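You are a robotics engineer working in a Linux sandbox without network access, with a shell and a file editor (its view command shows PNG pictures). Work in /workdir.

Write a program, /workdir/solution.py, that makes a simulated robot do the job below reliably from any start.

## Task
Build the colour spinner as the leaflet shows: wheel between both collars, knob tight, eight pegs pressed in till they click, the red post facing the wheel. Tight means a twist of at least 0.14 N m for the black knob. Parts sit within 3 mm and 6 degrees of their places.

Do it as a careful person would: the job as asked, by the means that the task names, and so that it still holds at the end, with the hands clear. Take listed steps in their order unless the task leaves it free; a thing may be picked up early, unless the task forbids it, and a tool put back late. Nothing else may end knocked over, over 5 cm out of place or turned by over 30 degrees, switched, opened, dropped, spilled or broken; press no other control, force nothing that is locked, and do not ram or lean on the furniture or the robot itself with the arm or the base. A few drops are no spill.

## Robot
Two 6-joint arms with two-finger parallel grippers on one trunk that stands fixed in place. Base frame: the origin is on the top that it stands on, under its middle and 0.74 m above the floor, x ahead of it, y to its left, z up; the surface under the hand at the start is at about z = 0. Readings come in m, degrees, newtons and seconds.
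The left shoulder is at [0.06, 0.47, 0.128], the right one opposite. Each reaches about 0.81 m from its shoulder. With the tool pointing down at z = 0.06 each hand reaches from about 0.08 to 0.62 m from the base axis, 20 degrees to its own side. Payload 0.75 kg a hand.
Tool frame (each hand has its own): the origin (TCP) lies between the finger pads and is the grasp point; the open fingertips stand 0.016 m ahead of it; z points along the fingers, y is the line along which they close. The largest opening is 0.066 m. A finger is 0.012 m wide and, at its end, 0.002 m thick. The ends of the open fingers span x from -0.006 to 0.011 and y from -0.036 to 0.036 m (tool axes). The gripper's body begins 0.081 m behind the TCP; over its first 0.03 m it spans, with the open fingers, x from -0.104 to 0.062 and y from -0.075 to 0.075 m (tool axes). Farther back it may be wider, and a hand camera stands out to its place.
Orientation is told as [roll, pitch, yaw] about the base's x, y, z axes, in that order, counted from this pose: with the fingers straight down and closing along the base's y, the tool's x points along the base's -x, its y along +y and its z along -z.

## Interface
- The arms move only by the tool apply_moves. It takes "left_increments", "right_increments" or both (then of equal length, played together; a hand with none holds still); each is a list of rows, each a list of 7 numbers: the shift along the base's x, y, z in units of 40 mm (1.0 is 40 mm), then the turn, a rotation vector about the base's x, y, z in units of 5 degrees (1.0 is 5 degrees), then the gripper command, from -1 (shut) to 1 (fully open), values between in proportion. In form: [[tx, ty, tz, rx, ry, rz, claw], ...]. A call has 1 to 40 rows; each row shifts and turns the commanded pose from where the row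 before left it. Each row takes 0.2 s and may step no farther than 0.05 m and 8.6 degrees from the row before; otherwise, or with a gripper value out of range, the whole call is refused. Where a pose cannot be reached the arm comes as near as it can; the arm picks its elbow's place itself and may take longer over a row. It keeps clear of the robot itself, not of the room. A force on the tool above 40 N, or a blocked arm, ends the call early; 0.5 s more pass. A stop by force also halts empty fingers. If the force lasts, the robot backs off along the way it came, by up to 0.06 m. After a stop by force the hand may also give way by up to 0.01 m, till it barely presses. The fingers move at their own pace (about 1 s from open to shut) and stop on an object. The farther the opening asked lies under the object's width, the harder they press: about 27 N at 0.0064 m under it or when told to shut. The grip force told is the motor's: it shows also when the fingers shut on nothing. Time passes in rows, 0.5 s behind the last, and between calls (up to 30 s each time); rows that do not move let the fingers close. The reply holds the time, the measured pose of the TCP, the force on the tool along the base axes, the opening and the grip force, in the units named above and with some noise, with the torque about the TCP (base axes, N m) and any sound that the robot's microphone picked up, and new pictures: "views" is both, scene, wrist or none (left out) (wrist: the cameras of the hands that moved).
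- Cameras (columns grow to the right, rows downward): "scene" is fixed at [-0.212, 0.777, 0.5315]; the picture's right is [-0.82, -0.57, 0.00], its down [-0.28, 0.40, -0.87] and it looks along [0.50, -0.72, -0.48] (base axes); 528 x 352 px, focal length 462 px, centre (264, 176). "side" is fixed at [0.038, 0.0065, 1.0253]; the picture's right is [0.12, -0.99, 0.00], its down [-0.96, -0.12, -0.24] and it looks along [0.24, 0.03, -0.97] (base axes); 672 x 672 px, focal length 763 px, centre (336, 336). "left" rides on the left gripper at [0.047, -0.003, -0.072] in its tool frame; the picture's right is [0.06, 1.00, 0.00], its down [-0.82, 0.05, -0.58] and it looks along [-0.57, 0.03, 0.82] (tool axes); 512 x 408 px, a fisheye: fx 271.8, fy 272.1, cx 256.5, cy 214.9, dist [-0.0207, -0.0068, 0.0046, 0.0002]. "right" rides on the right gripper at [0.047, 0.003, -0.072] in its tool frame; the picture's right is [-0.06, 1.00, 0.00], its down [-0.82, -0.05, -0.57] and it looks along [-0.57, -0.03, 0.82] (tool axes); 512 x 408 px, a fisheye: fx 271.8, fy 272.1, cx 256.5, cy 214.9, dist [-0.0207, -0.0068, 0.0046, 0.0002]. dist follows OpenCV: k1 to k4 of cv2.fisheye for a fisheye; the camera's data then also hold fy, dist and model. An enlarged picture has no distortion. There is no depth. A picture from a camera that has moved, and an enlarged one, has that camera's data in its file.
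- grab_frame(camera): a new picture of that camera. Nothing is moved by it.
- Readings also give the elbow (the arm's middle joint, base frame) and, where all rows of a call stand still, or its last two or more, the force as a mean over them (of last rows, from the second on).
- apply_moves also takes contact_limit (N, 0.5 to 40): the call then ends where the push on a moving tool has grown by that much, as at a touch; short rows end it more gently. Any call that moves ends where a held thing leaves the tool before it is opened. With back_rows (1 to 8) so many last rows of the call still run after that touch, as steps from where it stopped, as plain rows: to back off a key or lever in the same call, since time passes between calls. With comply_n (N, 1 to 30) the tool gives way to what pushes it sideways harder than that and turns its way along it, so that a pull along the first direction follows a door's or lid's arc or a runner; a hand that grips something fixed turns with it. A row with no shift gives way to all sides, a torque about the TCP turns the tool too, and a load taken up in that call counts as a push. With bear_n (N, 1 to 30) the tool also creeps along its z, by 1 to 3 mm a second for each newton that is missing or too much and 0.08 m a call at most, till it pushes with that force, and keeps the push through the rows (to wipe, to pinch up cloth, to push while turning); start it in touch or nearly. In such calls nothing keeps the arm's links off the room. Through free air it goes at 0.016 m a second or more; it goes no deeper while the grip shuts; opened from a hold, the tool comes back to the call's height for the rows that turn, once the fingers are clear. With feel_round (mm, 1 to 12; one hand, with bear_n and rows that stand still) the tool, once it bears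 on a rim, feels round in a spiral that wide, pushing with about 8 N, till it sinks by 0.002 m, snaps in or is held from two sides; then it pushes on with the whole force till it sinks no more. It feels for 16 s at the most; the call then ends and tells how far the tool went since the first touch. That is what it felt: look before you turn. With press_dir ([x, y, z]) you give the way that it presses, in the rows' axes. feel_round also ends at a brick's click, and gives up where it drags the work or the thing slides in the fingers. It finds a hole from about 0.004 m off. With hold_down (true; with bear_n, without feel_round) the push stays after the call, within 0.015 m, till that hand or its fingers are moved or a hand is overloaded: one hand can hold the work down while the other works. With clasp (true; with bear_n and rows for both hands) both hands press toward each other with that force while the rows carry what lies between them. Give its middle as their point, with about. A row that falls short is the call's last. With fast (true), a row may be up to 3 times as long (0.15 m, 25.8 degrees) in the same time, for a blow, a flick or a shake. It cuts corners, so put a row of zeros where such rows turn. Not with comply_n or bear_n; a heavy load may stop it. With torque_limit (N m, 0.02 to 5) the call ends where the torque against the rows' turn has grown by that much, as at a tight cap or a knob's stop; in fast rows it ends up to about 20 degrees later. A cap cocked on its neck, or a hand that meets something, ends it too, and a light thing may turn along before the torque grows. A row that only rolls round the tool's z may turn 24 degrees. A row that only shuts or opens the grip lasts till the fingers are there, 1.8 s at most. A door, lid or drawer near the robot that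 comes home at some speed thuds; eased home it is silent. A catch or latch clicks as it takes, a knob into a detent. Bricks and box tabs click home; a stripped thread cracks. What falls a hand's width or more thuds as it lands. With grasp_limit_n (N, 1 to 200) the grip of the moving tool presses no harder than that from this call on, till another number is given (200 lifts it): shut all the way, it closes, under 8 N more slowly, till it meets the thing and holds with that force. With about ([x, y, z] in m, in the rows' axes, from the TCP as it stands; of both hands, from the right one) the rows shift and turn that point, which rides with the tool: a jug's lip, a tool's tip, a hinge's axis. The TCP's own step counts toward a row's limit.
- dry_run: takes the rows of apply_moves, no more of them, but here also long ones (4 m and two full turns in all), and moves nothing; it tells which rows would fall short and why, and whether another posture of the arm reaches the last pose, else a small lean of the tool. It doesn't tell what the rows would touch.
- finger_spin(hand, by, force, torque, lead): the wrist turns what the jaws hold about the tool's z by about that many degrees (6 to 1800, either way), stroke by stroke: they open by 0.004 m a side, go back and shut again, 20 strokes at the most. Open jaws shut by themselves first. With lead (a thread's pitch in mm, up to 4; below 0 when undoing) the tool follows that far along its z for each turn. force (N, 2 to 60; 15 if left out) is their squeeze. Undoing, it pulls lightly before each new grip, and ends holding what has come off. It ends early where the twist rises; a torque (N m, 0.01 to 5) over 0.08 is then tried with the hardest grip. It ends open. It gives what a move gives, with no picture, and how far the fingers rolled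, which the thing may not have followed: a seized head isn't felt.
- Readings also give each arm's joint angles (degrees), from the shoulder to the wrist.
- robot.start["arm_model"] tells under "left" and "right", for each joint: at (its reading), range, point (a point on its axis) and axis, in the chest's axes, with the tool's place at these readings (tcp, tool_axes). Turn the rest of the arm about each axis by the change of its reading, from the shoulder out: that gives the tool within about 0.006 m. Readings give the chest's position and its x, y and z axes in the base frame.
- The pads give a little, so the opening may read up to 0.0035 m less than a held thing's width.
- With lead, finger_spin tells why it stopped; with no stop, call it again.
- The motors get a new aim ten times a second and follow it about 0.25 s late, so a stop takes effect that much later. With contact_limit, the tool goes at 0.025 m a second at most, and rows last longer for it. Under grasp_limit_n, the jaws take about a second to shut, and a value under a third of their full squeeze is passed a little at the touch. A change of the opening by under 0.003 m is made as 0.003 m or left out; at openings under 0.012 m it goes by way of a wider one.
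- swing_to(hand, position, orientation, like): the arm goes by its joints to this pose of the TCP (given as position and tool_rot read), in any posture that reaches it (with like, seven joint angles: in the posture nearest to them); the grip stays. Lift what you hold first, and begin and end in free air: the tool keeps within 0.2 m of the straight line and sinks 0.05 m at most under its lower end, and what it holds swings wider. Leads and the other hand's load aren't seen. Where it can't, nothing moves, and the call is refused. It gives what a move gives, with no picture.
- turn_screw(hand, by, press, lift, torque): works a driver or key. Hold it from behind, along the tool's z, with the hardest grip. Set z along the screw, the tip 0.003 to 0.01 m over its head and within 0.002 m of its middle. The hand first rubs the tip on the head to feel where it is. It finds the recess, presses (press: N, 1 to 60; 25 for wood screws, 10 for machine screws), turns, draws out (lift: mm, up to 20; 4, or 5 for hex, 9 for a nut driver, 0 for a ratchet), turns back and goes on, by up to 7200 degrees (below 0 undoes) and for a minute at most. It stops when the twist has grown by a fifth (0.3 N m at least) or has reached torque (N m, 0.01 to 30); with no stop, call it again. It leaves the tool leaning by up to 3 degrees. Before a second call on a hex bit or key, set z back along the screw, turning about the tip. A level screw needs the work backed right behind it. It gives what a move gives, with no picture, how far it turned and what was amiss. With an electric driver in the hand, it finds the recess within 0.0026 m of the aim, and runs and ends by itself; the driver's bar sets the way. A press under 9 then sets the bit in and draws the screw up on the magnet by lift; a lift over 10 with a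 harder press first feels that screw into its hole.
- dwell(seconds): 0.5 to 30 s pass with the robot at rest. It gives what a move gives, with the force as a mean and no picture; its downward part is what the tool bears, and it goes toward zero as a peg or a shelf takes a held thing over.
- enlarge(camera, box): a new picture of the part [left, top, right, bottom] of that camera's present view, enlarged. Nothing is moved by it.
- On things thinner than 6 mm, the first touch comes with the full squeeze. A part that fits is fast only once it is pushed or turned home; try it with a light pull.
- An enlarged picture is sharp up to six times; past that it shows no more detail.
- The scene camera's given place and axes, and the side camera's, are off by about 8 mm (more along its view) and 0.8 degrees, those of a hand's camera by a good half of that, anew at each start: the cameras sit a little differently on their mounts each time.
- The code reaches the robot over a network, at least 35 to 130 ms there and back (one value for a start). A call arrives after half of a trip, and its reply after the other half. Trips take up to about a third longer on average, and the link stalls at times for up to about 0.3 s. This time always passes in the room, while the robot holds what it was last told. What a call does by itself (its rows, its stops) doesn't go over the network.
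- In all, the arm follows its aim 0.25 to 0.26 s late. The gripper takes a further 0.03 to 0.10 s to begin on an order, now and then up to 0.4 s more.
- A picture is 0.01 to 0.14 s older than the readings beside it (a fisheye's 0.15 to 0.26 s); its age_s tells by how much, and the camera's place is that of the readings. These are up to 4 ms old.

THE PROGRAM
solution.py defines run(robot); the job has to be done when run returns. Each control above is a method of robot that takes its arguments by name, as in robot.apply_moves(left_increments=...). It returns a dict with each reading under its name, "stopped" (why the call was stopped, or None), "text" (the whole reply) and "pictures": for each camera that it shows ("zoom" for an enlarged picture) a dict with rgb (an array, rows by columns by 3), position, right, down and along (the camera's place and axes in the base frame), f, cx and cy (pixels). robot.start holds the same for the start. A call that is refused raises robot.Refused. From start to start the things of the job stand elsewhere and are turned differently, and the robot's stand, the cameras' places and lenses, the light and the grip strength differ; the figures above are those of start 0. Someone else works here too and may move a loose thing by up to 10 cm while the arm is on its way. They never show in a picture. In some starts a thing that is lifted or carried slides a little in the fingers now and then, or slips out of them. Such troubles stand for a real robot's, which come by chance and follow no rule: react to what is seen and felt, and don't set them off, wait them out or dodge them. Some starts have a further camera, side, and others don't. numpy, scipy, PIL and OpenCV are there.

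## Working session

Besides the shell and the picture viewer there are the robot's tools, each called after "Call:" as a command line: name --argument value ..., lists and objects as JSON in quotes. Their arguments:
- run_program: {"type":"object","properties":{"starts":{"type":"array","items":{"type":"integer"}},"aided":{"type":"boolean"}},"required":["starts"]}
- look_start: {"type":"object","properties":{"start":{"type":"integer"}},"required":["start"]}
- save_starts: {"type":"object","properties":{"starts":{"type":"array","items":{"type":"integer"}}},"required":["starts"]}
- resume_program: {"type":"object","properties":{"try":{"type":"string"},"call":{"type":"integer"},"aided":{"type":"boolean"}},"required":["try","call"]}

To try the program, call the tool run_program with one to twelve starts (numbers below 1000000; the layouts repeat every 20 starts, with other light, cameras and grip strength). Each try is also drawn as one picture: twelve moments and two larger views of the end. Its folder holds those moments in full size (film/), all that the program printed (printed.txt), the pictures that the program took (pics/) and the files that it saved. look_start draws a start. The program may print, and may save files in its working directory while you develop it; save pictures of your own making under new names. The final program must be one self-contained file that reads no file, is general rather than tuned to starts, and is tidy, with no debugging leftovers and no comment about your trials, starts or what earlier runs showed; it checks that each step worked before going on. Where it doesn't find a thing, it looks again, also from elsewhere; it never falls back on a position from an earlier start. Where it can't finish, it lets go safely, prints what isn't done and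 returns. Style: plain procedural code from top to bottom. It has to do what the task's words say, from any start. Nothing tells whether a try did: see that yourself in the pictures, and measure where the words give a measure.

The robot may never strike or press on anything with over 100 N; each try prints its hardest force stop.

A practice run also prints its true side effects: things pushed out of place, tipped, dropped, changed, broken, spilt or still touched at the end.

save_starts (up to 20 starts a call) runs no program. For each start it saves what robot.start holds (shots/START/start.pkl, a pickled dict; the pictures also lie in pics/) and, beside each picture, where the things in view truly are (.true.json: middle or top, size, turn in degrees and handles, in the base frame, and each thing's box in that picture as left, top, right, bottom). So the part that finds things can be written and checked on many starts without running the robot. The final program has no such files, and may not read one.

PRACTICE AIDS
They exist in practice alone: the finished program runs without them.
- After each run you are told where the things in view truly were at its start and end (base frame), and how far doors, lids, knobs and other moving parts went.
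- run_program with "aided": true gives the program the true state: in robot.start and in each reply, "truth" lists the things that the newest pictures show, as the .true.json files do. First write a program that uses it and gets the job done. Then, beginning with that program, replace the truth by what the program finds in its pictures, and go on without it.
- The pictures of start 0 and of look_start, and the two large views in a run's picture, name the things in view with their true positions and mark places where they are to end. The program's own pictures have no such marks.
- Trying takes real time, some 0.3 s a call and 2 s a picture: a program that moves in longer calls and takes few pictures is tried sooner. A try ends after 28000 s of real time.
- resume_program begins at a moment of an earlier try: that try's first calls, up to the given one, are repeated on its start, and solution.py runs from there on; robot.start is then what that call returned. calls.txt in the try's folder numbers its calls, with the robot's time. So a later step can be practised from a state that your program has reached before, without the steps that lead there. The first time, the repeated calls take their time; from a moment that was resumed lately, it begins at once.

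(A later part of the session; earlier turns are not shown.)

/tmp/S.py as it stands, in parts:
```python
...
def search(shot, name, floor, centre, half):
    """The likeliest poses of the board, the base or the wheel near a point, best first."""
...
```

Call:
run_program --starts '[1,2,3,4,5,6,7,8,10,11,14,17]' --aided true

```text
start 1: the program ran to its end; ended at 792 s after 305 calls; force stops 0; side effects: none; picture: runs/023_start1/film.png
truly, at the start (base frame, m): spindle base middle [0.249, 0.131, 0.046], turned 11.0 degrees; brass collar middle [0.334, -0.102, 0.02], turned -89.0 degrees; colour wheel middle [0.322, 0.41, 0.022], turned 125.0 degrees; brass collar middle [0.335, -0.156, 0.02], turned -89.0 degrees; red marker post middle [0.351, -0.045, 0.045], turned -179.0 degrees; black knob middle [0.336, -0.214, 0.028], turned -89.0 degrees; white peg middle [0.274, -0.065, 0.02], turned -89.0 degrees; white peg middle [0.274, -0.11, 0.02], turned -89.0 degrees; white peg middle [0.275, -0.155, 0.02], turned -89.0 degrees; white peg middle [0.275, -0.2, 0.02], turned -89.0 degrees; white peg middle [0.226, -0.066, 0.02], turned -89.0 degrees; white peg middle [0.226, -0.111, 0.02], turned -89.0 degrees; white peg middle [0.227, -0.156, 0.02], turned -89.0 degrees; white peg middle [0.227, -0.201, 0.02], turned -89.0 degrees; colour spinner leaflet middle [0.589, 0.078, 0.133], turned -86.0 degrees; peg board middle [0.285, -0.133, 0.007], turned -89.0 degrees
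truly, at the end (base frame, m): spindle base middle [0.249, 0.132, 0.046], turned 11.0 degrees; brass collar middle [0.234, 0.128, 0.074], turned 91.0 degrees; colour wheel middle [0.234, 0.129, 0.052], turned -111.0 degrees; brass collar middle [0.234, 0.128, 0.03], turned -77.0 degrees; red marker post middle [0.351, -0.046, 0.045], turned -179.0 degrees; black knob middle [0.234, 0.129, 0.095], turned 162.0 degrees; white peg middle [0.263, 0.065, 0.052], turned -18.0 degrees; white peg middle [0.299, 0.104, 0.052], turned 28.0 degrees; white peg middle [0.297, 0.157, 0.052], turned 101.0 degrees; white peg middle [0.259, 0.193, 0.052], turned 122.0 degrees; white peg middle [0.226, -0.067, 0.02], turned -89.0 degrees; white peg middle [0.226, -0.112, 0.02], turned -89.0 degrees; white peg middle [0.227, -0.157, 0.02], turned -89.0 degrees; white peg middle [0.227, -0.202, 0.02], turned -89.0 degrees; wheel tray middle [0.315, 0.405, 0.007], turned -90.0 degrees; peg board middle [0.284, -0.134, 0.007], turned -89.0 degrees
Trying again: the collar is not seated.
Trying again: no loose peg is to be found.
Trying again: no loose peg is to be found.
Trying again: no loose peg is to be found.
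Trying again: no loose peg is to be found.
Trying again: no loose peg is to be found.
Not done: peg 5, peg 6, peg 7, peg 8, the red post.

start 2: the program ran to its end; ended at 1268 s after 482 calls; force stops 0; side effects: spin peg is still touched; picture: runs/023_start2/film.png
truly, at the start (base frame, m): spindle base middle [0.321, 0.132, 0.046], turned -157.0 degrees; brass collar middle [0.34, -0.103, 0.02], turned -90.0 degrees; colour wheel middle [0.29, 0.415, 0.022], turned -91.0 degrees; brass collar middle [0.352, -0.144, 0.02], turned 34.0 degrees; red marker post middle [0.358, -0.046, 0.045], turned -180.0 degrees; black knob middle [0.34, -0.215, 0.028], turned -90.0 degrees; white peg middle [0.28, -0.065, 0.02], turned -90.0 degrees; white peg middle [0.28, -0.11, 0.02], turned -90.0 degrees; white peg middle [0.28, -0.155, 0.02], turned -90.0 degrees; white peg middle [0.28, -0.2, 0.02], turned -90.0 degrees; white peg middle [0.232, -0.065, 0.02], turned -90.0 degrees; white peg middle [0.232, -0.11, 0.02], turned -90.0 degrees; white peg middle [0.232, -0.155, 0.02], turned -90.0 degrees; white peg middle [0.232, -0.2, 0.02], turned -90.0 degrees; peg board middle [0.29, -0.133, 0.007], turned -90.0 degrees; colour spinner leaflet middle [0.595, 0.092, 0.133], turned -93.0 degrees
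truly, at the end (base frame, m): spindle base middle [0.314, 0.126, 0.046], turned -157.0 degrees; brass collar middle [0.327, 0.132, 0.074], turned 82.0 degrees; colour wheel middle [0.327, 0.132, 0.052], turned 0.0 degrees; brass collar middle [0.328, 0.132, 0.03], turned 12.0 degrees; red marker post middle [0.357, -0.048, 0.045], turned -180.0 degrees; black knob middle [0.327, 0.132, 0.095], turned 12.0 degrees; white peg middle [0.364, -0.319, 0.182], turned 159.0 degrees; white peg middle [0.278, 0.112, 0.06], turned -43.0 degrees; white peg middle [0.305, 0.082, 0.06], turned -39.0 degrees; white peg middle [0.396, 0.132, 0.052], turned 53.0 degrees; white peg middle [0.232, -0.068, 0.02], turned -90.0 degrees; white peg middle [0.232, -0.113, 0.02], turned -90.0 degrees; white peg middle [0.376, 0.083, 0.052], turned -4.0 degrees; white peg middle [0.376, 0.18, 0.052], turned 73.0 degrees; wheel tray middle [0.29, 0.415, 0.007], turned -91.0 degrees; peg board middle [0.29, -0.136, 0.007], turned -90.0 degrees
Trying again: the peg is not seen in the fingers.
Trying again: the peg is not seen in the fingers.
Trying again: the peg is not where it was.
Trying again: the peg is not seen in the fingers.
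Trying again: the peg is not where it was.
Trying again: the peg is not seen in the fingers.
Not done: peg 4, peg 5, peg 6, peg 7, peg 8, the red post.

start 3: the program ran to its end; ended at 982 s after 391 calls; force stops 0; side effects: none; picture: runs/023_start3/film.png
truly, at the start (base frame, m): spindle base middle [0.291, 0.133, 0.046], turned -104.0 degrees; brass collar middle [0.34, -0.091, 0.02], turned -38.0 degrees; colour wheel middle [0.303, 0.407, 0.022], turned -96.0 degrees; brass collar middle [0.344, -0.164, 0.02], turned 118.0 degrees; red marker post middle [0.345, -0.044, 0.045], turned -177.0 degrees; black knob middle [0.336, -0.214, 0.028], turned -87.0 degrees; white peg middle [0.269, -0.067, 0.02], turned -87.0 degrees; white peg middle [0.271, -0.112, 0.02], turned -87.0 degrees; white peg middle [0.273, -0.157, 0.02], turned -87.0 degrees; white peg middle [0.275, -0.202, 0.02], turned -87.0 degrees; white peg middle [0.221, -0.07, 0.02], turned -87.0 degrees; white peg middle [0.223, -0.114, 0.02], turned -87.0 degrees; white peg middle [0.225, -0.159, 0.02], turned -87.0 degrees; white peg middle [0.227, -0.204, 0.02], turned -87.0 degrees; peg board middle [0.282, -0.134, 0.007], turned -87.0 degrees; colour spinner leaflet middle [0.573, 0.088, 0.133], turned -91.0 degrees
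truly, at the end (base frame, m): spindle base middle [0.29, 0.133, 0.046], turned -104.0 degrees; brass collar middle [0.294, 0.148, 0.074], turned -159.0 degrees; colour wheel middle [0.294, 0.148, 0.052], turned 156.0 degrees; brass collar middle [0.294, 0.148, 0.03], turned -74.0 degrees; red marker post middle [0.346, -0.045, 0.045], turned -178.0 degrees; black knob middle [0.294, 0.148, 0.095], turned 7.0 degrees; white peg middle [0.322, 0.211, 0.052], turned 104.0 degrees; white peg middle [0.27, 0.212, 0.052], turned 150.0 degrees; white peg middle [0.231, 0.176, 0.052], turned -105.0 degrees; white peg middle [0.23, 0.123, 0.052], turned 173.0 degrees; white peg middle [0.357, 0.119, 0.052], turned 4.0 degrees; white peg middle [0.223, -0.115, 0.02], turned -88.0 degrees; white peg middle [0.319, 0.083, 0.052], turned -36.0 degrees; white peg middle [0.359, 0.172, 0.052], turned 29.0 degrees; wheel tray middle [0.303, 0.407, 0.007], turned -96.0 degrees; peg board middle [0.282, -0.135, 0.007], turned -87.0 degrees
Trying again: no loose peg is to be found.
Trying again: no loose peg is to be found.
Trying again: no loose peg is to be found.
Trying again: no loose peg is to be found.
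Trying again: no loose peg is to be found.
Trying again: no loose peg is to be found.
Not done: peg 8, the red post.

start 4: the program crashed; ended at 1066 s after 430 calls; force stops 0; side effects: spin peg is still touched; picture: runs/023_start4/film.png
truly, at the start (base frame, m): spindle base middle [0.251, 0.137, 0.046], turned 21.0 degrees; brass collar middle [0.34, -0.103, 0.02], turned -90.0 degrees; colour wheel middle [0.299, 0.394, 0.022], turned -92.0 degrees; brass collar middle [0.335, -0.15, 0.02], turned 127.0 degrees; red marker post middle [0.358, -0.046, 0.045], turned 180.0 degrees; black knob middle [0.34, -0.215, 0.028], turned -90.0 degrees; white peg middle [0.28, -0.065, 0.02], turned -90.0 degrees; white peg middle [0.28, -0.11, 0.02], turned -90.0 degrees; white peg middle [0.28, -0.155, 0.02], turned -90.0 degrees; white peg middle [0.28, -0.2, 0.02], turned -90.0 degrees; white peg middle [0.232, -0.066, 0.02], turned -90.0 degrees; white peg middle [0.232, -0.111, 0.02], turned -90.0 degrees; white peg middle [0.232, -0.156, 0.02], turned -90.0 degrees; white peg middle [0.232, -0.201, 0.02], turned -90.0 degrees; colour spinner leaflet middle [0.57, 0.101, 0.133], turned -86.0 degrees; peg board middle [0.29, -0.133, 0.007], turned -90.0 degrees
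truly, at the end (base frame, m): spindle base middle [0.25, 0.138, 0.046], turned 21.0 degrees; brass collar middle [0.236, 0.133, 0.074], turned -160.0 degrees; colour wheel middle [0.236, 0.133, 0.052], turned 113.0 degrees; brass collar middle [0.236, 0.133, 0.03], turned -135.0 degrees; red marker post middle [0.358, -0.046, 0.045], turned -180.0 degrees; black knob middle [0.236, 0.133, 0.095], turned -82.0 degrees; white peg middle [0.299, 0.16, 0.052], turned 50.0 degrees; white peg middle [0.262, 0.197, 0.052], turned 98.0 degrees; white peg middle [0.209, 0.196, 0.052], turned -154.0 degrees; white peg middle [0.172, 0.158, 0.052], turned 173.0 degrees; white peg middle [0.3, 0.107, 0.052], turned 8.0 degrees; white peg middle [0.233, -0.111, 0.02], turned -90.0 degrees; white peg middle [0.212, 0.032, 0.163], turned -77.0 degrees; white peg middle [0.263, 0.069, 0.052], turned -44.0 degrees; wheel tray middle [0.299, 0.394, 0.007], turned -92.0 degrees; peg board middle [0.291, -0.133, 0.007], turned -90.0 degrees
Trying again: the right arm was stopped.
Trying again: the peg is not seen in the fingers.
Trying again: the peg does not snap in.
Trying again: the peg is not seen in the fingers.
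Traceback (most recent call last):
  File "solution.py", line 1493, in run
    while job['done'] < len(STEPS) and attempt(STEPS[job['done']][1]):
                                       ~~~~~~~^^^^^^^^^^^^^^^^^^^^^^^
  File "solution.py", line 1477, in attempt
    step()
    ~~~~^^
  File "solution.py", line 1419, in add_peg
    if abs(off_station(side, next_hole(side))) < 25 * DEG or arms[side]['held']:
                             ~~~~~~~~~^^^^^^
  File "solution.py", line 1367, in next_hole
    return min((k for k in range(8) if k not in job['pegs']), key=lambda k: abs(off_station(side, k)))
ValueError: min() iterable argument is empty

start 5: the program ran to its end; ended at 1164 s after 470 calls; force stops 0; side effects: none; picture: runs/023_start5/film.png
truly, at the start (base frame, m): spindle base middle [0.277, 0.11, 0.046], turned 175.0 degrees; brass collar middle [0.294, -0.104, 0.02], turned -95.0 degrees; colour wheel middle [0.27, 0.413, 0.022], turned -99.0 degrees; brass collar middle [0.289, -0.158, 0.02], turned -95.0 degrees; red marker post middle [0.316, -0.049, 0.045], turned 175.0 degrees; black knob middle [0.284, -0.216, 0.028], turned -95.0 degrees; white peg middle [0.237, -0.062, 0.02], turned -95.0 degrees; white peg middle [0.233, -0.107, 0.02], turned -95.0 degrees; white peg middle [0.229, -0.152, 0.02], turned -95.0 degrees; white peg middle [0.226, -0.196, 0.02], turned -95.0 degrees; white peg middle [0.189, -0.058, 0.02], turned -95.0 degrees; white peg middle [0.186, -0.103, 0.02], turned -95.0 degrees; white peg middle [0.182, -0.147, 0.02], turned -95.0 degrees; white peg middle [0.178, -0.192, 0.02], turned -95.0 degrees; colour spinner leaflet middle [0.535, 0.103, 0.133], turned -86.0 degrees; peg board middle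 [0.241, -0.13, 0.007], turned -95.0 degrees
truly, at the end (base frame, m): spindle base middle [0.273, 0.116, 0.046], turned 176.0 degrees; brass collar middle [0.288, 0.114, 0.074], turned -81.0 degrees; colour wheel middle [0.288, 0.114, 0.052], turned -160.0 degrees; brass collar middle [0.289, 0.114, 0.03], turned 18.0 degrees; red marker post middle [0.198, 0.121, 0.049], turned 176.0 degrees; black knob middle [0.288, 0.114, 0.095], turned -54.0 degrees; white peg middle [0.318, 0.177, 0.052], turned 86.0 degrees; white peg middle [0.265, 0.179, 0.052], turned 132.0 degrees; white peg middle [0.226, 0.144, 0.052], turned -179.0 degrees; white peg middle [0.224, 0.091, 0.052], turned -122.0 degrees; white peg middle [0.353, 0.138, 0.052], turned 37.0 degrees; white peg middle [0.259, 0.052, 0.052], turned -97.0 degrees; white peg middle [0.312, 0.049, 0.052], turned -59.0 degrees; white peg middle [0.351, 0.085, 0.052], turned 1.0 degrees; wheel tray middle [0.27, 0.413, 0.007], turned -99.0 degrees; peg board middle [0.243, -0.131, 0.007], turned -94.0 degrees
Trying again: the collar is not where it was.
Trying again: no loose peg is to be found.
Trying again: no loose peg is to be found.
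Trying again: the peg is out of reach.
Trying again: no loose peg is to be found.
Trying again: the post is not seated.
Trying again: no loose post is to be found.
Trying again: no loose post is to be found.
Trying again: no loose post is to be found.
Trying again: no loose post is to be found.
Not done: the red post.

start 6: the program ran to its end; ended at 179 s after 62 calls; force stops 0; side effects: none; picture: runs/023_start6/film.png
truly, at the start (base frame, m): spindle base middle [0.239, 0.123, 0.046], turned 156.0 degrees; brass collar middle [0.34, -0.103, 0.02], turned -90.0 degrees; colour wheel middle [0.307, 0.433, 0.022], turned -83.0 degrees; brass collar middle [0.327, -0.163, 0.02], turned -13.0 degrees; red marker post middle [0.358, -0.046, 0.045], turned 180.0 degrees; black knob middle [0.34, -0.215, 0.028], turned -90.0 degrees; white peg middle [0.28, -0.065, 0.02], turned -90.0 degrees; white peg middle [0.28, -0.11, 0.02], turned -90.0 degrees; white peg middle [0.28, -0.155, 0.02], turned -90.0 degrees; white peg middle [0.28, -0.2, 0.02], turned -90.0 degrees; white peg middle [0.232, -0.066, 0.02], turned -90.0 degrees; white peg middle [0.232, -0.111, 0.02], turned -90.0 degrees; white peg middle [0.232, -0.156, 0.02], turned -90.0 degrees; white peg middle [0.232, -0.201, 0.02], turned -90.0 degrees; peg board middle [0.29, -0.133, 0.007], turned -90.0 degrees; colour spinner leaflet middle [0.584, 0.165, 0.133], turned -92.0 degrees
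truly, at the end (base frame, m): spindle base middle [0.239, 0.123, 0.046], turned 156.0 degrees; brass collar middle [0.34, -0.103, 0.02], turned -90.0 degrees; colour wheel middle [0.307, 0.433, 0.022], turned -83.0 degrees; brass collar middle [0.327, -0.163, 0.02], turned -13.0 degrees; red marker post middle [0.358, -0.046, 0.045], turned 180.0 degrees; black knob middle [0.34, -0.215, 0.028], turned -90.0 degrees; white peg middle [0.28, -0.065, 0.02], turned -90.0 degrees; white peg middle [0.28, -0.11, 0.02], turned -90.0 degrees; white peg middle [0.28, -0.155, 0.02], turned -90.0 degrees; white peg middle [0.28, -0.2, 0.02], turned -90.0 degrees; white peg middle [0.232, -0.066, 0.02], turned -90.0 degrees; white peg middle [0.232, -0.111, 0.02], turned -90.0 degrees; white peg middle [0.232, -0.156, 0.02], turned -90.0 degrees; white peg middle [0.232, -0.201, 0.02], turned -90.0 degrees; wheel tray middle [0.307, 0.433, 0.007], turned -83.0 degrees; peg board middle [0.29, -0.133, 0.007], turned -90.0 degrees
Trying again: the base is not to be found.
Trying again: the base is not to be found.
Trying again: the base is not to be found.
Trying again: the base is not to be found.
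Trying again: the base is not to be found.
Not done: finding the parts, the lower collar, the wheel, the upper collar, the knob, peg 1, peg 2, peg 3, peg 4, peg 5, peg 6, peg 7, peg 8, the red post.

start 7: the program ran to its end; ended at 216 s after 77 calls; force stops 0; side effects: spin wheel is still touched; picture: runs/023_start7/film.png
truly, at the start (base frame, m): spindle base middle [0.271, 0.132, 0.046], turned -87.0 degrees; brass collar middle [0.33, -0.099, 0.02], turned -86.0 degrees; colour wheel middle [0.311, 0.392, 0.022], turned -104.0 degrees; brass collar middle [0.334, -0.152, 0.02], turned -86.0 degrees; red marker post middle [0.344, -0.04, 0.045], turned -176.0 degrees; black knob middle [0.338, -0.21, 0.028], turned -86.0 degrees; white peg middle [0.268, -0.065, 0.02], turned -86.0 degrees; white peg middle [0.271, -0.11, 0.02], turned -86.0 degrees; white peg middle [0.274, -0.155, 0.02], turned -86.0 degrees; white peg middle [0.277, -0.2, 0.02], turned -86.0 degrees; white peg middle [0.22, -0.068, 0.02], turned -86.0 degrees; white peg middle [0.223, -0.113, 0.02], turned -86.0 degrees; white peg middle [0.226, -0.158, 0.02], turned -86.0 degrees; white peg middle [0.229, -0.203, 0.02], turned -86.0 degrees; peg board middle [0.282, -0.132, 0.007], turned -86.0 degrees; colour spinner leaflet middle [0.586, 0.134, 0.133], turned -81.0 degrees
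truly, at the end (base frame, m): spindle base middle [0.27, 0.13, 0.046], turned -87.0 degrees; brass collar middle [0.33, -0.099, 0.02], turned -86.0 degrees; colour wheel middle [0.368, 0.386, 0.18], turned -86.0 degrees; brass collar middle [0.268, 0.145, 0.03], turned -135.0 degrees; red marker post middle [0.344, -0.04, 0.045], turned -176.0 degrees; black knob middle [0.338, -0.21, 0.028], turned -86.0 degrees; white peg middle [0.268, -0.065, 0.02], turned -86.0 degrees; white peg middle [0.271, -0.11, 0.02], turned -86.0 degrees; white peg middle [0.274, -0.155, 0.02], turned -86.0 degrees; white peg middle [0.277, -0.2, 0.02], turned -86.0 degrees; white peg middle [0.22, -0.068, 0.02], turned -86.0 degrees; white peg middle [0.223, -0.113, 0.02], turned -86.0 degrees; white peg middle [0.226, -0.158, 0.02], turned -86.0 degrees; white peg middle [0.229, -0.203, 0.02], turned -86.0 degrees; wheel tray middle [0.311, 0.393, 0.007], turned -104.0 degrees; peg board middle [0.282, -0.132, 0.007], turned -86.0 degrees
Trying again: the wheel is not seen in the fingers.
Trying again: the wheel is not seen in the fingers.
Trying again: the wheel is not seen in the fingers.
Trying again: the wheel is not seen in the fingers.
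Trying again: the wheel is not seen in the fingers.
Not done: the wheel, the upper collar, the knob, peg 1, peg 2, peg 3, peg 4, peg 5, peg 6, peg 7, peg 8, the red post.

start 8: the program crashed; ended at 1114 s after 463 calls; force stops 0; side effects: none; picture: runs/023_start8/film.png
truly, at the start (base frame, m): spindle base middle [0.311, 0.12, 0.046], turned -171.0 degrees; brass collar middle [0.351, -0.093, 0.02], turned -52.0 degrees; colour wheel middle [0.314, 0.36, 0.022], turned -89.0 degrees; brass collar middle [0.34, -0.157, 0.02], turned -90.0 degrees; red marker post middle [0.358, -0.046, 0.045], turned -180.0 degrees; black knob middle [0.34, -0.215, 0.028], turned -90.0 degrees; white peg middle [0.28, -0.065, 0.02], turned -90.0 degrees; white peg middle [0.28, -0.11, 0.02], turned -90.0 degrees; white peg middle [0.28, -0.155, 0.02], turned -90.0 degrees; white peg middle [0.28, -0.2, 0.02], turned -90.0 degrees; white peg middle [0.232, -0.065, 0.02], turned -90.0 degrees; white peg middle [0.232, -0.11, 0.02], turned -90.0 degrees; white peg middle [0.232, -0.155, 0.02], turned -90.0 degrees; white peg middle [0.232, -0.2, 0.02], turned -90.0 degrees; colour spinner leaflet middle [0.572, 0.115, 0.133], turned -96.0 degrees; peg board middle [0.29, -0.133, 0.007], turned -90.0 degrees
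truly, at the end (base frame, m): spindle base middle [0.31, 0.12, 0.046], turned -171.0 degrees; brass collar middle [0.325, 0.122, 0.074], turned -174.0 degrees; colour wheel middle [0.325, 0.122, 0.052], turned -161.0 degrees; brass collar middle [0.325, 0.122, 0.03], turned -72.0 degrees; red marker post middle [0.357, -0.046, 0.045], turned 180.0 degrees; black knob middle [0.325, 0.122, 0.095], turned -105.0 degrees; white peg middle [0.388, 0.092, 0.052], turned 58.0 degrees; white peg middle [0.39, 0.145, 0.052], turned 99.0 degrees; white peg middle [0.303, 0.188, 0.052], turned 126.0 degrees; white peg middle [0.263, 0.152, 0.052], turned -173.0 degrees; white peg middle [0.295, 0.06, 0.052], turned -91.0 degrees; white peg middle [0.348, 0.057, 0.052], turned -42.0 degrees; white peg middle [0.232, -0.155, 0.02], turned -90.0 degrees; white peg middle [0.26, 0.1, 0.052], turned -139.0 degrees; wheel tray middle [0.314, 0.36, 0.007], turned -89.0 degrees; peg board middle [0.29, -0.133, 0.007], turned -90.0 degrees
Trying again: the peg is not seen in the fingers.
Traceback (most recent call last):
  File "solution.py", line 1493, in run
    while job['done'] < len(STEPS) and attempt(STEPS[job['done']][1]):
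                                       ~~~~~~~^^^^^^^^^^^^^^^^^^^^^^^
  File "solution.py", line 1477, in attempt
    step()
    ~~~~^^
  File "solution.py", line 1419, in add_peg
    if abs(off_station(side, next_hole(side))) < 25 * DEG or arms[side]['held']:
                             ~~~~~~~~~^^^^^^
  File "solution.py", line 1367, in next_hole
    return min((k for k in range(8) if k not in job['pegs']), key=lambda k: abs(off_station(side, k)))
ValueError: min() iterable argument is empty

start 10: the program ran to its end; ended at 801 s after 312 calls; force stops 0; side effects: none; picture: runs/023_start10/film.png
truly, at the start (base frame, m): spindle base middle [0.264, 0.026, 0.046], turned -93.0 degrees; brass collar middle [0.34, -0.203, 0.02], turned -90.0 degrees; colour wheel middle [0.305, 0.306, 0.022], turned -95.0 degrees; brass collar middle [0.34, -0.257, 0.02], turned -90.0 degrees; red marker post middle [0.358, -0.146, 0.045], turned -180.0 degrees; black knob middle [0.34, -0.315, 0.028], turned -90.0 degrees; white peg middle [0.28, -0.165, 0.02], turned -90.0 degrees; white peg middle [0.28, -0.21, 0.02], turned -90.0 degrees; white peg middle [0.28, -0.255, 0.02], turned -90.0 degrees; white peg middle [0.28, -0.3, 0.02], turned -90.0 degrees; white peg middle [0.232, -0.165, 0.02], turned -90.0 degrees; white peg middle [0.232, -0.21, 0.02], turned -90.0 degrees; white peg middle [0.232, -0.255, 0.02], turned -90.0 degrees; white peg middle [0.232, -0.3, 0.02], turned -90.0 degrees; red t-shirt middle [0.344, 0.576, 0.05], its own corners (two of the hem, then the upper outer ends) [[0.301, 0.478, 0.006], [0.319, 0.51, 0.005], [0.384, 0.48, 0.034], [0.369, 0.48, 0.008]], the middle of its top edge [0.366, 0.635, 0.083], 12%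 lying open; washing basket middle [0.35, 0.58, 0.043], turned -180.0 degrees
truly, at the end (base frame, m): spindle base middle [0.32, 0.048, 0.046], turned -92.0 degrees; brass collar middle [0.321, 0.062, 0.074], turned 134.0 degrees; colour wheel middle [0.321, 0.063, 0.052], turned 60.0 degrees; brass collar middle [0.321, 0.063, 0.03], turned -56.0 degrees; red marker post middle [0.358, -0.146, 0.045], turned 180.0 degrees; black knob middle [0.32, 0.063, 0.095], turned -36.0 degrees; white peg middle [0.339, -0.004, 0.052], turned -41.0 degrees; white peg middle [0.381, 0.028, 0.052], turned 12.0 degrees; white peg middle [0.388, 0.081, 0.052], turned 62.0 degrees; white peg middle [0.355, 0.123, 0.052], turned 118.0 degrees; white peg middle [0.232, -0.166, 0.02], turned -90.0 degrees; white peg middle [0.232, -0.211, 0.02], turned -90.0 degrees; white peg middle [0.232, -0.256, 0.02], turned -90.0 degrees; white peg middle [0.232, -0.301, 0.02], turned -90.0 degrees; wheel tray middle [0.305, 0.306, 0.007], turned -95.0 degrees; peg board middle [0.29, -0.233, 0.007], turned -90.0 degrees
Trying again: no loose peg is to be found.
Trying again: no loose peg is to be found.
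Trying again: no loose peg is to be found.
Trying again: the peg is not where it was.
Trying again: no loose peg is to be found.
Not done: peg 5, peg 6, peg 7, peg 8, the red post.

start 11: the program ran to its end; ended at 771 s after 303 calls; force stops 0; side effects: spin peg is still touched; picture: runs/023_start11/film.png
truly, at the start (base frame, m): spindle base middle [0.29, 0.139, 0.046], turned 159.0 degrees; brass collar middle [0.34, -0.103, 0.02], turned -90.0 degrees; colour wheel middle [0.296, 0.415, 0.022], turned -109.0 degrees; brass collar middle [0.34, -0.157, 0.02], turned -90.0 degrees; red marker post middle [0.358, -0.046, 0.045], turned -180.0 degrees; black knob middle [0.34, -0.215, 0.028], turned -90.0 degrees; white peg middle [0.28, -0.065, 0.02], turned -90.0 degrees; white peg middle [0.28, -0.11, 0.02], turned -90.0 degrees; white peg middle [0.28, -0.155, 0.02], turned -90.0 degrees; white peg middle [0.28, -0.2, 0.02], turned -90.0 degrees; white peg middle [0.232, -0.065, 0.02], turned -90.0 degrees; white peg middle [0.232, -0.11, 0.02], turned -90.0 degrees; white peg middle [0.232, -0.155, 0.02], turned -90.0 degrees; white peg middle [0.232, -0.2, 0.02], turned -90.0 degrees; colour spinner leaflet middle [0.593, 0.132, 0.133], turned -85.0 degrees; peg board middle [0.29, -0.133, 0.007], turned -90.0 degrees
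truly, at the end (base frame, m): spindle base middle [0.289, 0.14, 0.046], turned 159.0 degrees; brass collar middle [0.302, 0.135, 0.074], turned -113.0 degrees; colour wheel middle [0.302, 0.135, 0.052], turned -143.0 degrees; brass collar middle [0.303, 0.135, 0.03], turned -43.0 degrees; red marker post middle [0.358, -0.046, 0.045], turned 180.0 degrees; black knob middle [0.303, 0.135, 0.095], turned -15.0 degrees; white peg middle [0.28, -0.065, 0.02], turned -90.0 degrees; white peg middle [0.28, -0.11, 0.02], turned -90.0 degrees; white peg middle [0.361, -0.321, 0.18], turned -99.0 degrees; white peg middle [0.316, 0.111, 0.053], turned 157.0 degrees; white peg middle [0.232, -0.065, 0.02], turned -90.0 degrees; white peg middle [0.232, -0.11, 0.02], turned -90.0 degrees; white peg middle [0.232, -0.155, 0.02], turned -90.0 degrees; white peg middle [0.232, -0.2, 0.02], turned -90.0 degrees; wheel tray middle [0.296, 0.415, 0.007], turned -109.0 degrees; peg board middle [0.29, -0.133, 0.007], turned -90.0 degrees
Trying again: the peg is not seen in the fingers.
Trying again: the peg is not seen in the fingers.
Trying again: the peg is not seen in the fingers.
Trying again: the peg is not where it was.
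Trying again: the peg is not seen in the fingers.
Not done: peg 1, peg 2, peg 3, peg 4, peg 5, peg 6, peg 7, peg 8, the red post.

start 14: the program ran to its end; ended at 690 s after 276 calls; force stops 0; side effects: spin peg is still touched; picture: runs/023_start14/film.png
truly, at the start (base frame, m): spindle base middle [0.26, 0.029, 0.046], turned -166.0 degrees; brass collar middle [0.346, -0.19, 0.02], turned -123.0 degrees; colour wheel middle [0.286, 0.311, 0.022], turned -75.0 degrees; brass collar middle [0.34, -0.257, 0.02], turned -90.0 degrees; red marker post middle [0.358, -0.146, 0.045], turned -180.0 degrees; black knob middle [0.34, -0.315, 0.028], turned -90.0 degrees; white peg middle [0.28, -0.165, 0.02], turned -90.0 degrees; white peg middle [0.28, -0.21, 0.02], turned -90.0 degrees; white peg middle [0.28, -0.255, 0.02], turned -90.0 degrees; white peg middle [0.28, -0.3, 0.02], turned -90.0 degrees; white peg middle [0.232, -0.165, 0.02], turned -90.0 degrees; white peg middle [0.232, -0.21, 0.02], turned -90.0 degrees; white peg middle [0.232, -0.255, 0.02], turned -90.0 degrees; white peg middle [0.232, -0.3, 0.02], turned -90.0 degrees; red t-shirt middle [0.344, 0.576, 0.05], its own corners (two of the hem, then the upper outer ends) [[0.301, 0.478, 0.006], [0.319, 0.51, 0.005], [0.384, 0.48, 0.034], [0.369, 0.48, 0.008]], the middle of its top edge [0.366, 0.635, 0.083], 12% lying open; washing basket middle [0.35, 0.58, 0.043], turned -180.0 degrees
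truly, at the end (base frame, m): spindle base middle [0.259, 0.046, 0.046], turned -164.0 degrees; brass collar middle [0.273, 0.05, 0.074], turned -115.0 degrees; colour wheel middle [0.273, 0.05, 0.052], turned -122.0 degrees; brass collar middle [0.273, 0.05, 0.03], turned -60.0 degrees; red marker post middle [0.358, -0.145, 0.045], turned -180.0 degrees; black knob middle [0.273, 0.05, 0.095], turned -50.0 degrees; white peg middle [0.28, -0.165, 0.02], turned -90.0 degrees; white peg middle [0.28, -0.21, 0.02], turned -90.0 degrees; white peg middle [0.28, -0.255, 0.02], turned -90.0 degrees; white peg middle [0.28, -0.3, 0.02], turned -90.0 degrees; white peg middle [0.232, -0.165, 0.02], turned -90.0 degrees; white peg middle [0.232, -0.21, 0.02], turned -90.0 degrees; white peg middle [0.232, -0.255, 0.02], turned -90.0 degrees; white peg middle [0.36, -0.32, 0.179], turned 164.0 degrees; peg board middle [0.29, -0.232, 0.007], turned -90.0 degrees; wheel tray middle [0.286, 0.311, 0.007], turned -75.0 degrees
Trying again: the left arm was stopped.
Trying again: the peg is not seen in the fingers.
Trying again: the peg is not seen in the fingers.
Trying again: the peg is not seen in the fingers.
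Trying again: the peg does not snap in.
Trying again: the peg is not seen in the fingers.
Not done: peg 1, peg 2, peg 3, peg 4, peg 5, peg 6, peg 7, peg 8, the red post.

start 17: the program ran to its end; ended at 887 s after 362 calls; force stops 0; side effects: spin peg is still touched; spin peg is still touched; picture: runs/023_start17/film.png
truly, at the start (base frame, m): spindle base middle [0.289, 0.134, 0.046], turned 72.0 degrees; brass collar middle [0.328, -0.103, 0.02], turned -89.0 degrees; colour wheel middle [0.319, 0.412, 0.022], turned -102.0 degrees; brass collar middle [0.329, -0.157, 0.02], turned -89.0 degrees; red marker post middle [0.345, -0.046, 0.045], turned -179.0 degrees; black knob middle [0.33, -0.215, 0.028], turned -89.0 degrees; white peg middle [0.268, -0.066, 0.02], turned -89.0 degrees; white peg middle [0.268, -0.111, 0.02], turned -89.0 degrees; white peg middle [0.269, -0.156, 0.02], turned -89.0 degrees; white peg middle [0.269, -0.201, 0.02], turned -89.0 degrees; white peg middle [0.22, -0.067, 0.02], turned -89.0 degrees; white peg middle [0.22, -0.112, 0.02], turned -89.0 degrees; white peg middle [0.221, -0.157, 0.02], turned -89.0 degrees; white peg middle [0.221, -0.202, 0.02], turned -89.0 degrees; peg board middle [0.279, -0.134, 0.007], turned -89.0 degrees; colour spinner leaflet middle [0.583, 0.11, 0.133], turned -88.0 degrees
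truly, at the end (base frame, m): spindle base middle [0.287, 0.135, 0.046], turned 72.0 degrees; brass collar middle [0.282, 0.121, 0.074], turned 65.0 degrees; colour wheel middle [0.282, 0.121, 0.052], turned 20.0 degrees; brass collar middle [0.282, 0.121, 0.03], turned -82.0 degrees; red marker post middle [0.344, -0.046, 0.045], turned -180.0 degrees; black knob middle [0.282, 0.121, 0.095], turned -57.0 degrees; white peg middle [0.35, -0.327, 0.162], turned -116.0 degrees; white peg middle [0.345, 0.091, 0.052], turned 7.0 degrees; white peg middle [0.347, 0.144, 0.052], turned 56.0 degrees; white peg middle [0.311, 0.183, 0.052], turned 97.0 degrees; white peg middle [0.219, -0.066, 0.02], turned -90.0 degrees; white peg middle [0.219, -0.111, 0.02], turned -90.0 degrees; white peg middle [0.219, -0.156, 0.02], turned -90.0 degrees; white peg middle [0.366, -0.327, 0.177], turned -12.0 degrees; wheel tray middle [0.319, 0.412, 0.007], turned -102.0 degrees; peg board middle [0.277, -0.133, 0.007], turned -90.0 degrees
Trying again: the peg is not seen in the fingers.
Trying again: the right arm fell short.
Trying again: the right arm fell short.
Trying again: the right arm fell short.
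Trying again: the right arm fell short.
Trying again: the right arm fell short.
Not done: peg 5, peg 6, peg 7, peg 8, the red post.
```

```bash
cd /workdir; cat > pegstat.py <<'E'
import re,glob,sys,numpy as np
np.set_printoptions(precision=1,suppress=True,linewidth=200)
A=lambda s: np.array(s.split(),float)
run=sys.argv[1]; verbose=len(sys.argv)>2; rows=[]
for d in sorted(glob.glob(f'/workdir/runs/{run}_start*'),key=lambda d:int(d.split('start')[1])):
    st=d.split('start')[1]; t=open(d+'/log.txt').read(); s=''
    parts=t.split('  LAND ')
    for before,p in zip(parts,parts[1:]):
        m=re.match(r'(\S+) (\S+) \[(.*?)\]',p); pr=re.findall(r'PRESS (\d+) \[(.*?)\] \[(.*?)\] (\w+)',p)
        if not pr: continue
        hv=A(re.findall(r'hover miss \[(.*?)\]',before)[-1]); sw=re.search(r'SWEPT \[(.*?)\]',p); res=re.search(r'RESIDUAL \[(.*?)\]',p)
        ok=pr[-1][3]=='True'; rows.append((st,float(m[1]),float(m[2]),hv,A(m[3]),A(sw[1]) if sw else None,int(pr[-1][0]),A(pr[-1][1]),ok,A(res[1]) if res else None))
        s+=('B' if sw else 'a')+('+' if ok else '-')+' '
        if verbose and st in sys.argv[2:]: print('  ',*rows[-1])
    R=[r[9] for r in rows if r[0]==st and r[9] is not None]
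    print(st,s,'residual',np.median(R,0) if R else '')
for sw in (0,5):
    r=[x for x in rows if (x[2]>0)==(sw>0)]; print('sweep',sw,sum(x[8] for x in r),len(r))
E
python3 pegstat.py 023 2 3 14
```

```text
1 a+ B+ a- B+ B+  residual [ 0.1 -1.7 -1.4]
   2 0.6 0.0 [0.6 0.  0.5] [-0.6 -0.3  5.9] None 12 [-0.9 -0.9 -1.8] True None
   2 2.4 5.0 [-0.8 -0.3 -1. ] [-1.5  0.6  5.9] [ 3.  -3.7  5.8] 12 [ 1.9 -2.2 -2.2] True [-1.2  0.8 -0.1]
   2 0.6 0.0 [1.1 0.4 1.2] [-0.3 -0.5  4.8] None 12 [-0.3 -0.2 -2.6] True [ 0.6 -0.3 -2.1]
   2 2.4 5.0 [-0.7 -0.4  2.1] [-1.7 -0.5  7.4] [ 2.7 -1.5  7.1] 8 [ 3.8 -1.7  6.4] False None
   2 1.6 0.0 [-0.8  0.3  0.2] [-1.7 -0.2  6.5] None 12 [-0.9 -0.8 -2. ] True [-1.2  1.1 -0.6]
   2 0.6 0.0 [ 0.6 -0.6  0.3] [ 0.1 -0.5  5.1] None 15 [-0.3  0.2 -2.6] True None
   2 2.4 5.0 [ 0.1 -0.2 -3.4] [-2.2 -1.1  8.2] [-0.4  2.7  6.1] 12 [-0.9  0.6 -2.1] True None
   2 0.6 0.0 [-0.3 -0.6  0.3] [ 0.4 -0.6  6.8] None 12 [-0.1  0.4 -1.6] True None
2 a+ B+ a+ B- a+ a+ B+ a+  residual [-1.2  0.8 -0.6]
   3 0.6 0.0 [ 0.  -0.3 -0.3] [-0.6 -0.2  6.3] None 12 [-0.1 -0.2 -2.1] True [-0.8 -0.   0.1]
   3 2.4 5.0 [ 0.2  0.5 -0.5] [-1.4 -0.2  6.6] [2.3 5.9 5. ] 12 [ 2.7  5.5 -2.1] True [-0.3  2.   1.2]
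   3 0.6 0.0 [-0.6 -0.1  0.2] [-0.2 -0.3  6.4] None 12 [ 0.1 -0.8 -2. ] True [ 0.8 -2.3 -1.7]
   3 2.4 5.0 [-1.3 -0.3  0.9] [-0.5 -0.5  7. ] [0.3 2.  6.4] 8 [ 0.4  2.4 -1.7] True [ 1.4  2.8 -0.8]
   3 0.6 0.0 [-0.7  0.  -0.6] [ 0.1 -0.3  6.8] None 8 [-0.  -1.1 -2.1] True [ 0.9 -1.4 -2.1]
   3 2.4 5.0 [-0.8  0.2 -0. ] [-1.4 -0.5  7. ] [ 0.7 -0.3  6.4] 8 [ 1.9 -0.4  6.1] False None
   3 1.6 0.0 [ 0.1 -0.4 -0. ] [-0.3 -0.5  4.9] None 12 [-0.1 -1.1 -2. ] True [ 0.2 -0.7 -1.5]
   3 0.6 0.0 [-0.2  0.2 -0.8] [-0.1 -0.1  6.2] None 12 [ 0.5 -0.4 -2.1] True [ 1.4 -0.3 -2. ]
3 a+ B+ a+ B+ a+ B- a+ a+  residual [ 0.8 -0.3 -1.5]
4 a+ B+ a+ B+ a+ B+ a- B+ B- a- B- a- B- B- a- B+  residual [ 0.8 -0.2 -0.9]
5 a+ B+ a+ B+ a+ B+ a- B+ B+  residual [ 0.5 -1.2  0.2]
6  residual 
7  residual 
8 a+ B- a- B- a- B+ a+ B+ a- B- a- B+ B- a- B- a- B+ a+ B- a+  residual [ 0.5 -0.6 -0.1]
10 a- B- a+ B+ a+ B+  residual [ 0.4 -1.1 -0.2]
11 a- B+ B+ a+ B+  residual 
   14 0.6 0.0 [ 0.3 -0.  -0.8] [-1.2 -0.6  7.4] None 8 [-1.9 -1.9  6.4] False None
   14 2.4 5.0 [-0.7 -0.1 -0.8] [-1.6  0.9  6.5] [-3.  -1.3  6.5] 8 [-3.6 -1.9 -0.8] True None
   14 2.4 5.0 [-0.1  0.4 -0.4] [-2.7 -0.6  6.7] [1.4 0.2 5.8] 8 [-1.6 -0.4 -1.2] True None
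   14 0.6 0.0 [-0.1 -0.2 -0.6] [-0.3 -0.1  7.7] None 8 [-2.4 -0.3 -1.6] True None
   14 2.4 5.0 [-0.7  0.1  0.2] [-1.3  0.1  7.3] [ 1.2 -0.6  7.2] 8 [ 3.7 -1.3  6.3] False None
   14 1.6 0.0 [-0.4  0.  -0.7] [ 0.6 -0.4  7.3] None 8 [ 3.5 -1.3  6.4] False None
   14 2.4 5.0 [ 1.3 -0.1 -0.7] [-2.3 -0.1  7.7] [-0.3 -0.3  7. ] 8 [ 1.7 -1.   6.1] False None
   14 0.6 0.0 [-0.3  0.5  0.5] [ 0.2 -0.3  7.4] None 8 [ 2.3 -1.7  6.7] False None
   14 2.4 5.0 [ 0.9  0.5 -0. ] [-1.7  0.   7.3] [ 1.  -0.8  6.9] 8 [ 2.  -1.3  6.3] False None
   14 2.4 5.0 [-0.3 -0.2  1.3] [-1.2 -0.7  7. ] [ 0.5 -1.6  5.3] 8 [-0.6 -0.5 -1.4] True None
14 a- B+ B+ a+ B- a- B- a- B- B+  residual 
17 a+ B- a- B+ a- B- a+ B+ a+ B-  residual [ 0.9 -0.2 -0.5]
sweep 0 28 47
sweep 5 31 50
```

```bash
cd /workdir && ls && wc -l src/* && cat build.sh && ls runs | tail -30
```

```text
__pycache__
build.sh
dev.py
devhead.py
ds.py
ed.py
explib.py
fake.py
fit0.py
kin.py
layouts.pkl
mont.py
off.py
pegstat.py
pics
plot.py
runs
shots
show.py
solution.py
src
start0
t1.py
t10.py
t11.py
t12.py
t13.py
t14.py
t15.py
t16.py
t17.py
t18.py
t19.py
t2.py
t20.py
t21.py
t22.py
t23.py
t24.py
t25.py
t26.py
t27.py
t28.py
t3.py
t4.py
t5.py
t6.py
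t7.py
t8.py
t9.py
v
x1.py
x2.py
x3.py
x4.py
x5.py
x6.py
x7.py
x8.py
x9.py
xhead.py
   89 src/a_geometry.py
  158 src/b_edges.py
  141 src/c_shapes.py
  164 src/d_motion.py
  124 src/e_seeing.py
  108 src/f_parts.py
  364 src/g_hands.py
  313 src/h_steps.py
 1461 total
#!/bin/bash
# build.sh extra.py [state.pkl]: development build with logging
cd /workdir; cat src/a_*.py devhead.py src/[b-z]_*.py $1 > solution.py
if [ -n "$2" ]; then echo "STATE = '$(base64 -w0 $2)'" >> solution.py; else echo "STATE = None" >> solution.py; fi
python3 -m py_compile solution.py
009_start9
010_start0
010_start9
011_start0
011_start9
012_start0
013_start0
013_start9
014_start9
015_start9
016_start9
017_start9
018_start9
019_start9
020_start0
020_start9
021_start0
022_start0
023_start1
023_start10
023_start11
023_start14
023_start17
023_start2
023_start3
023_start4
023_start5
023_start6
023_start7
023_start8
```

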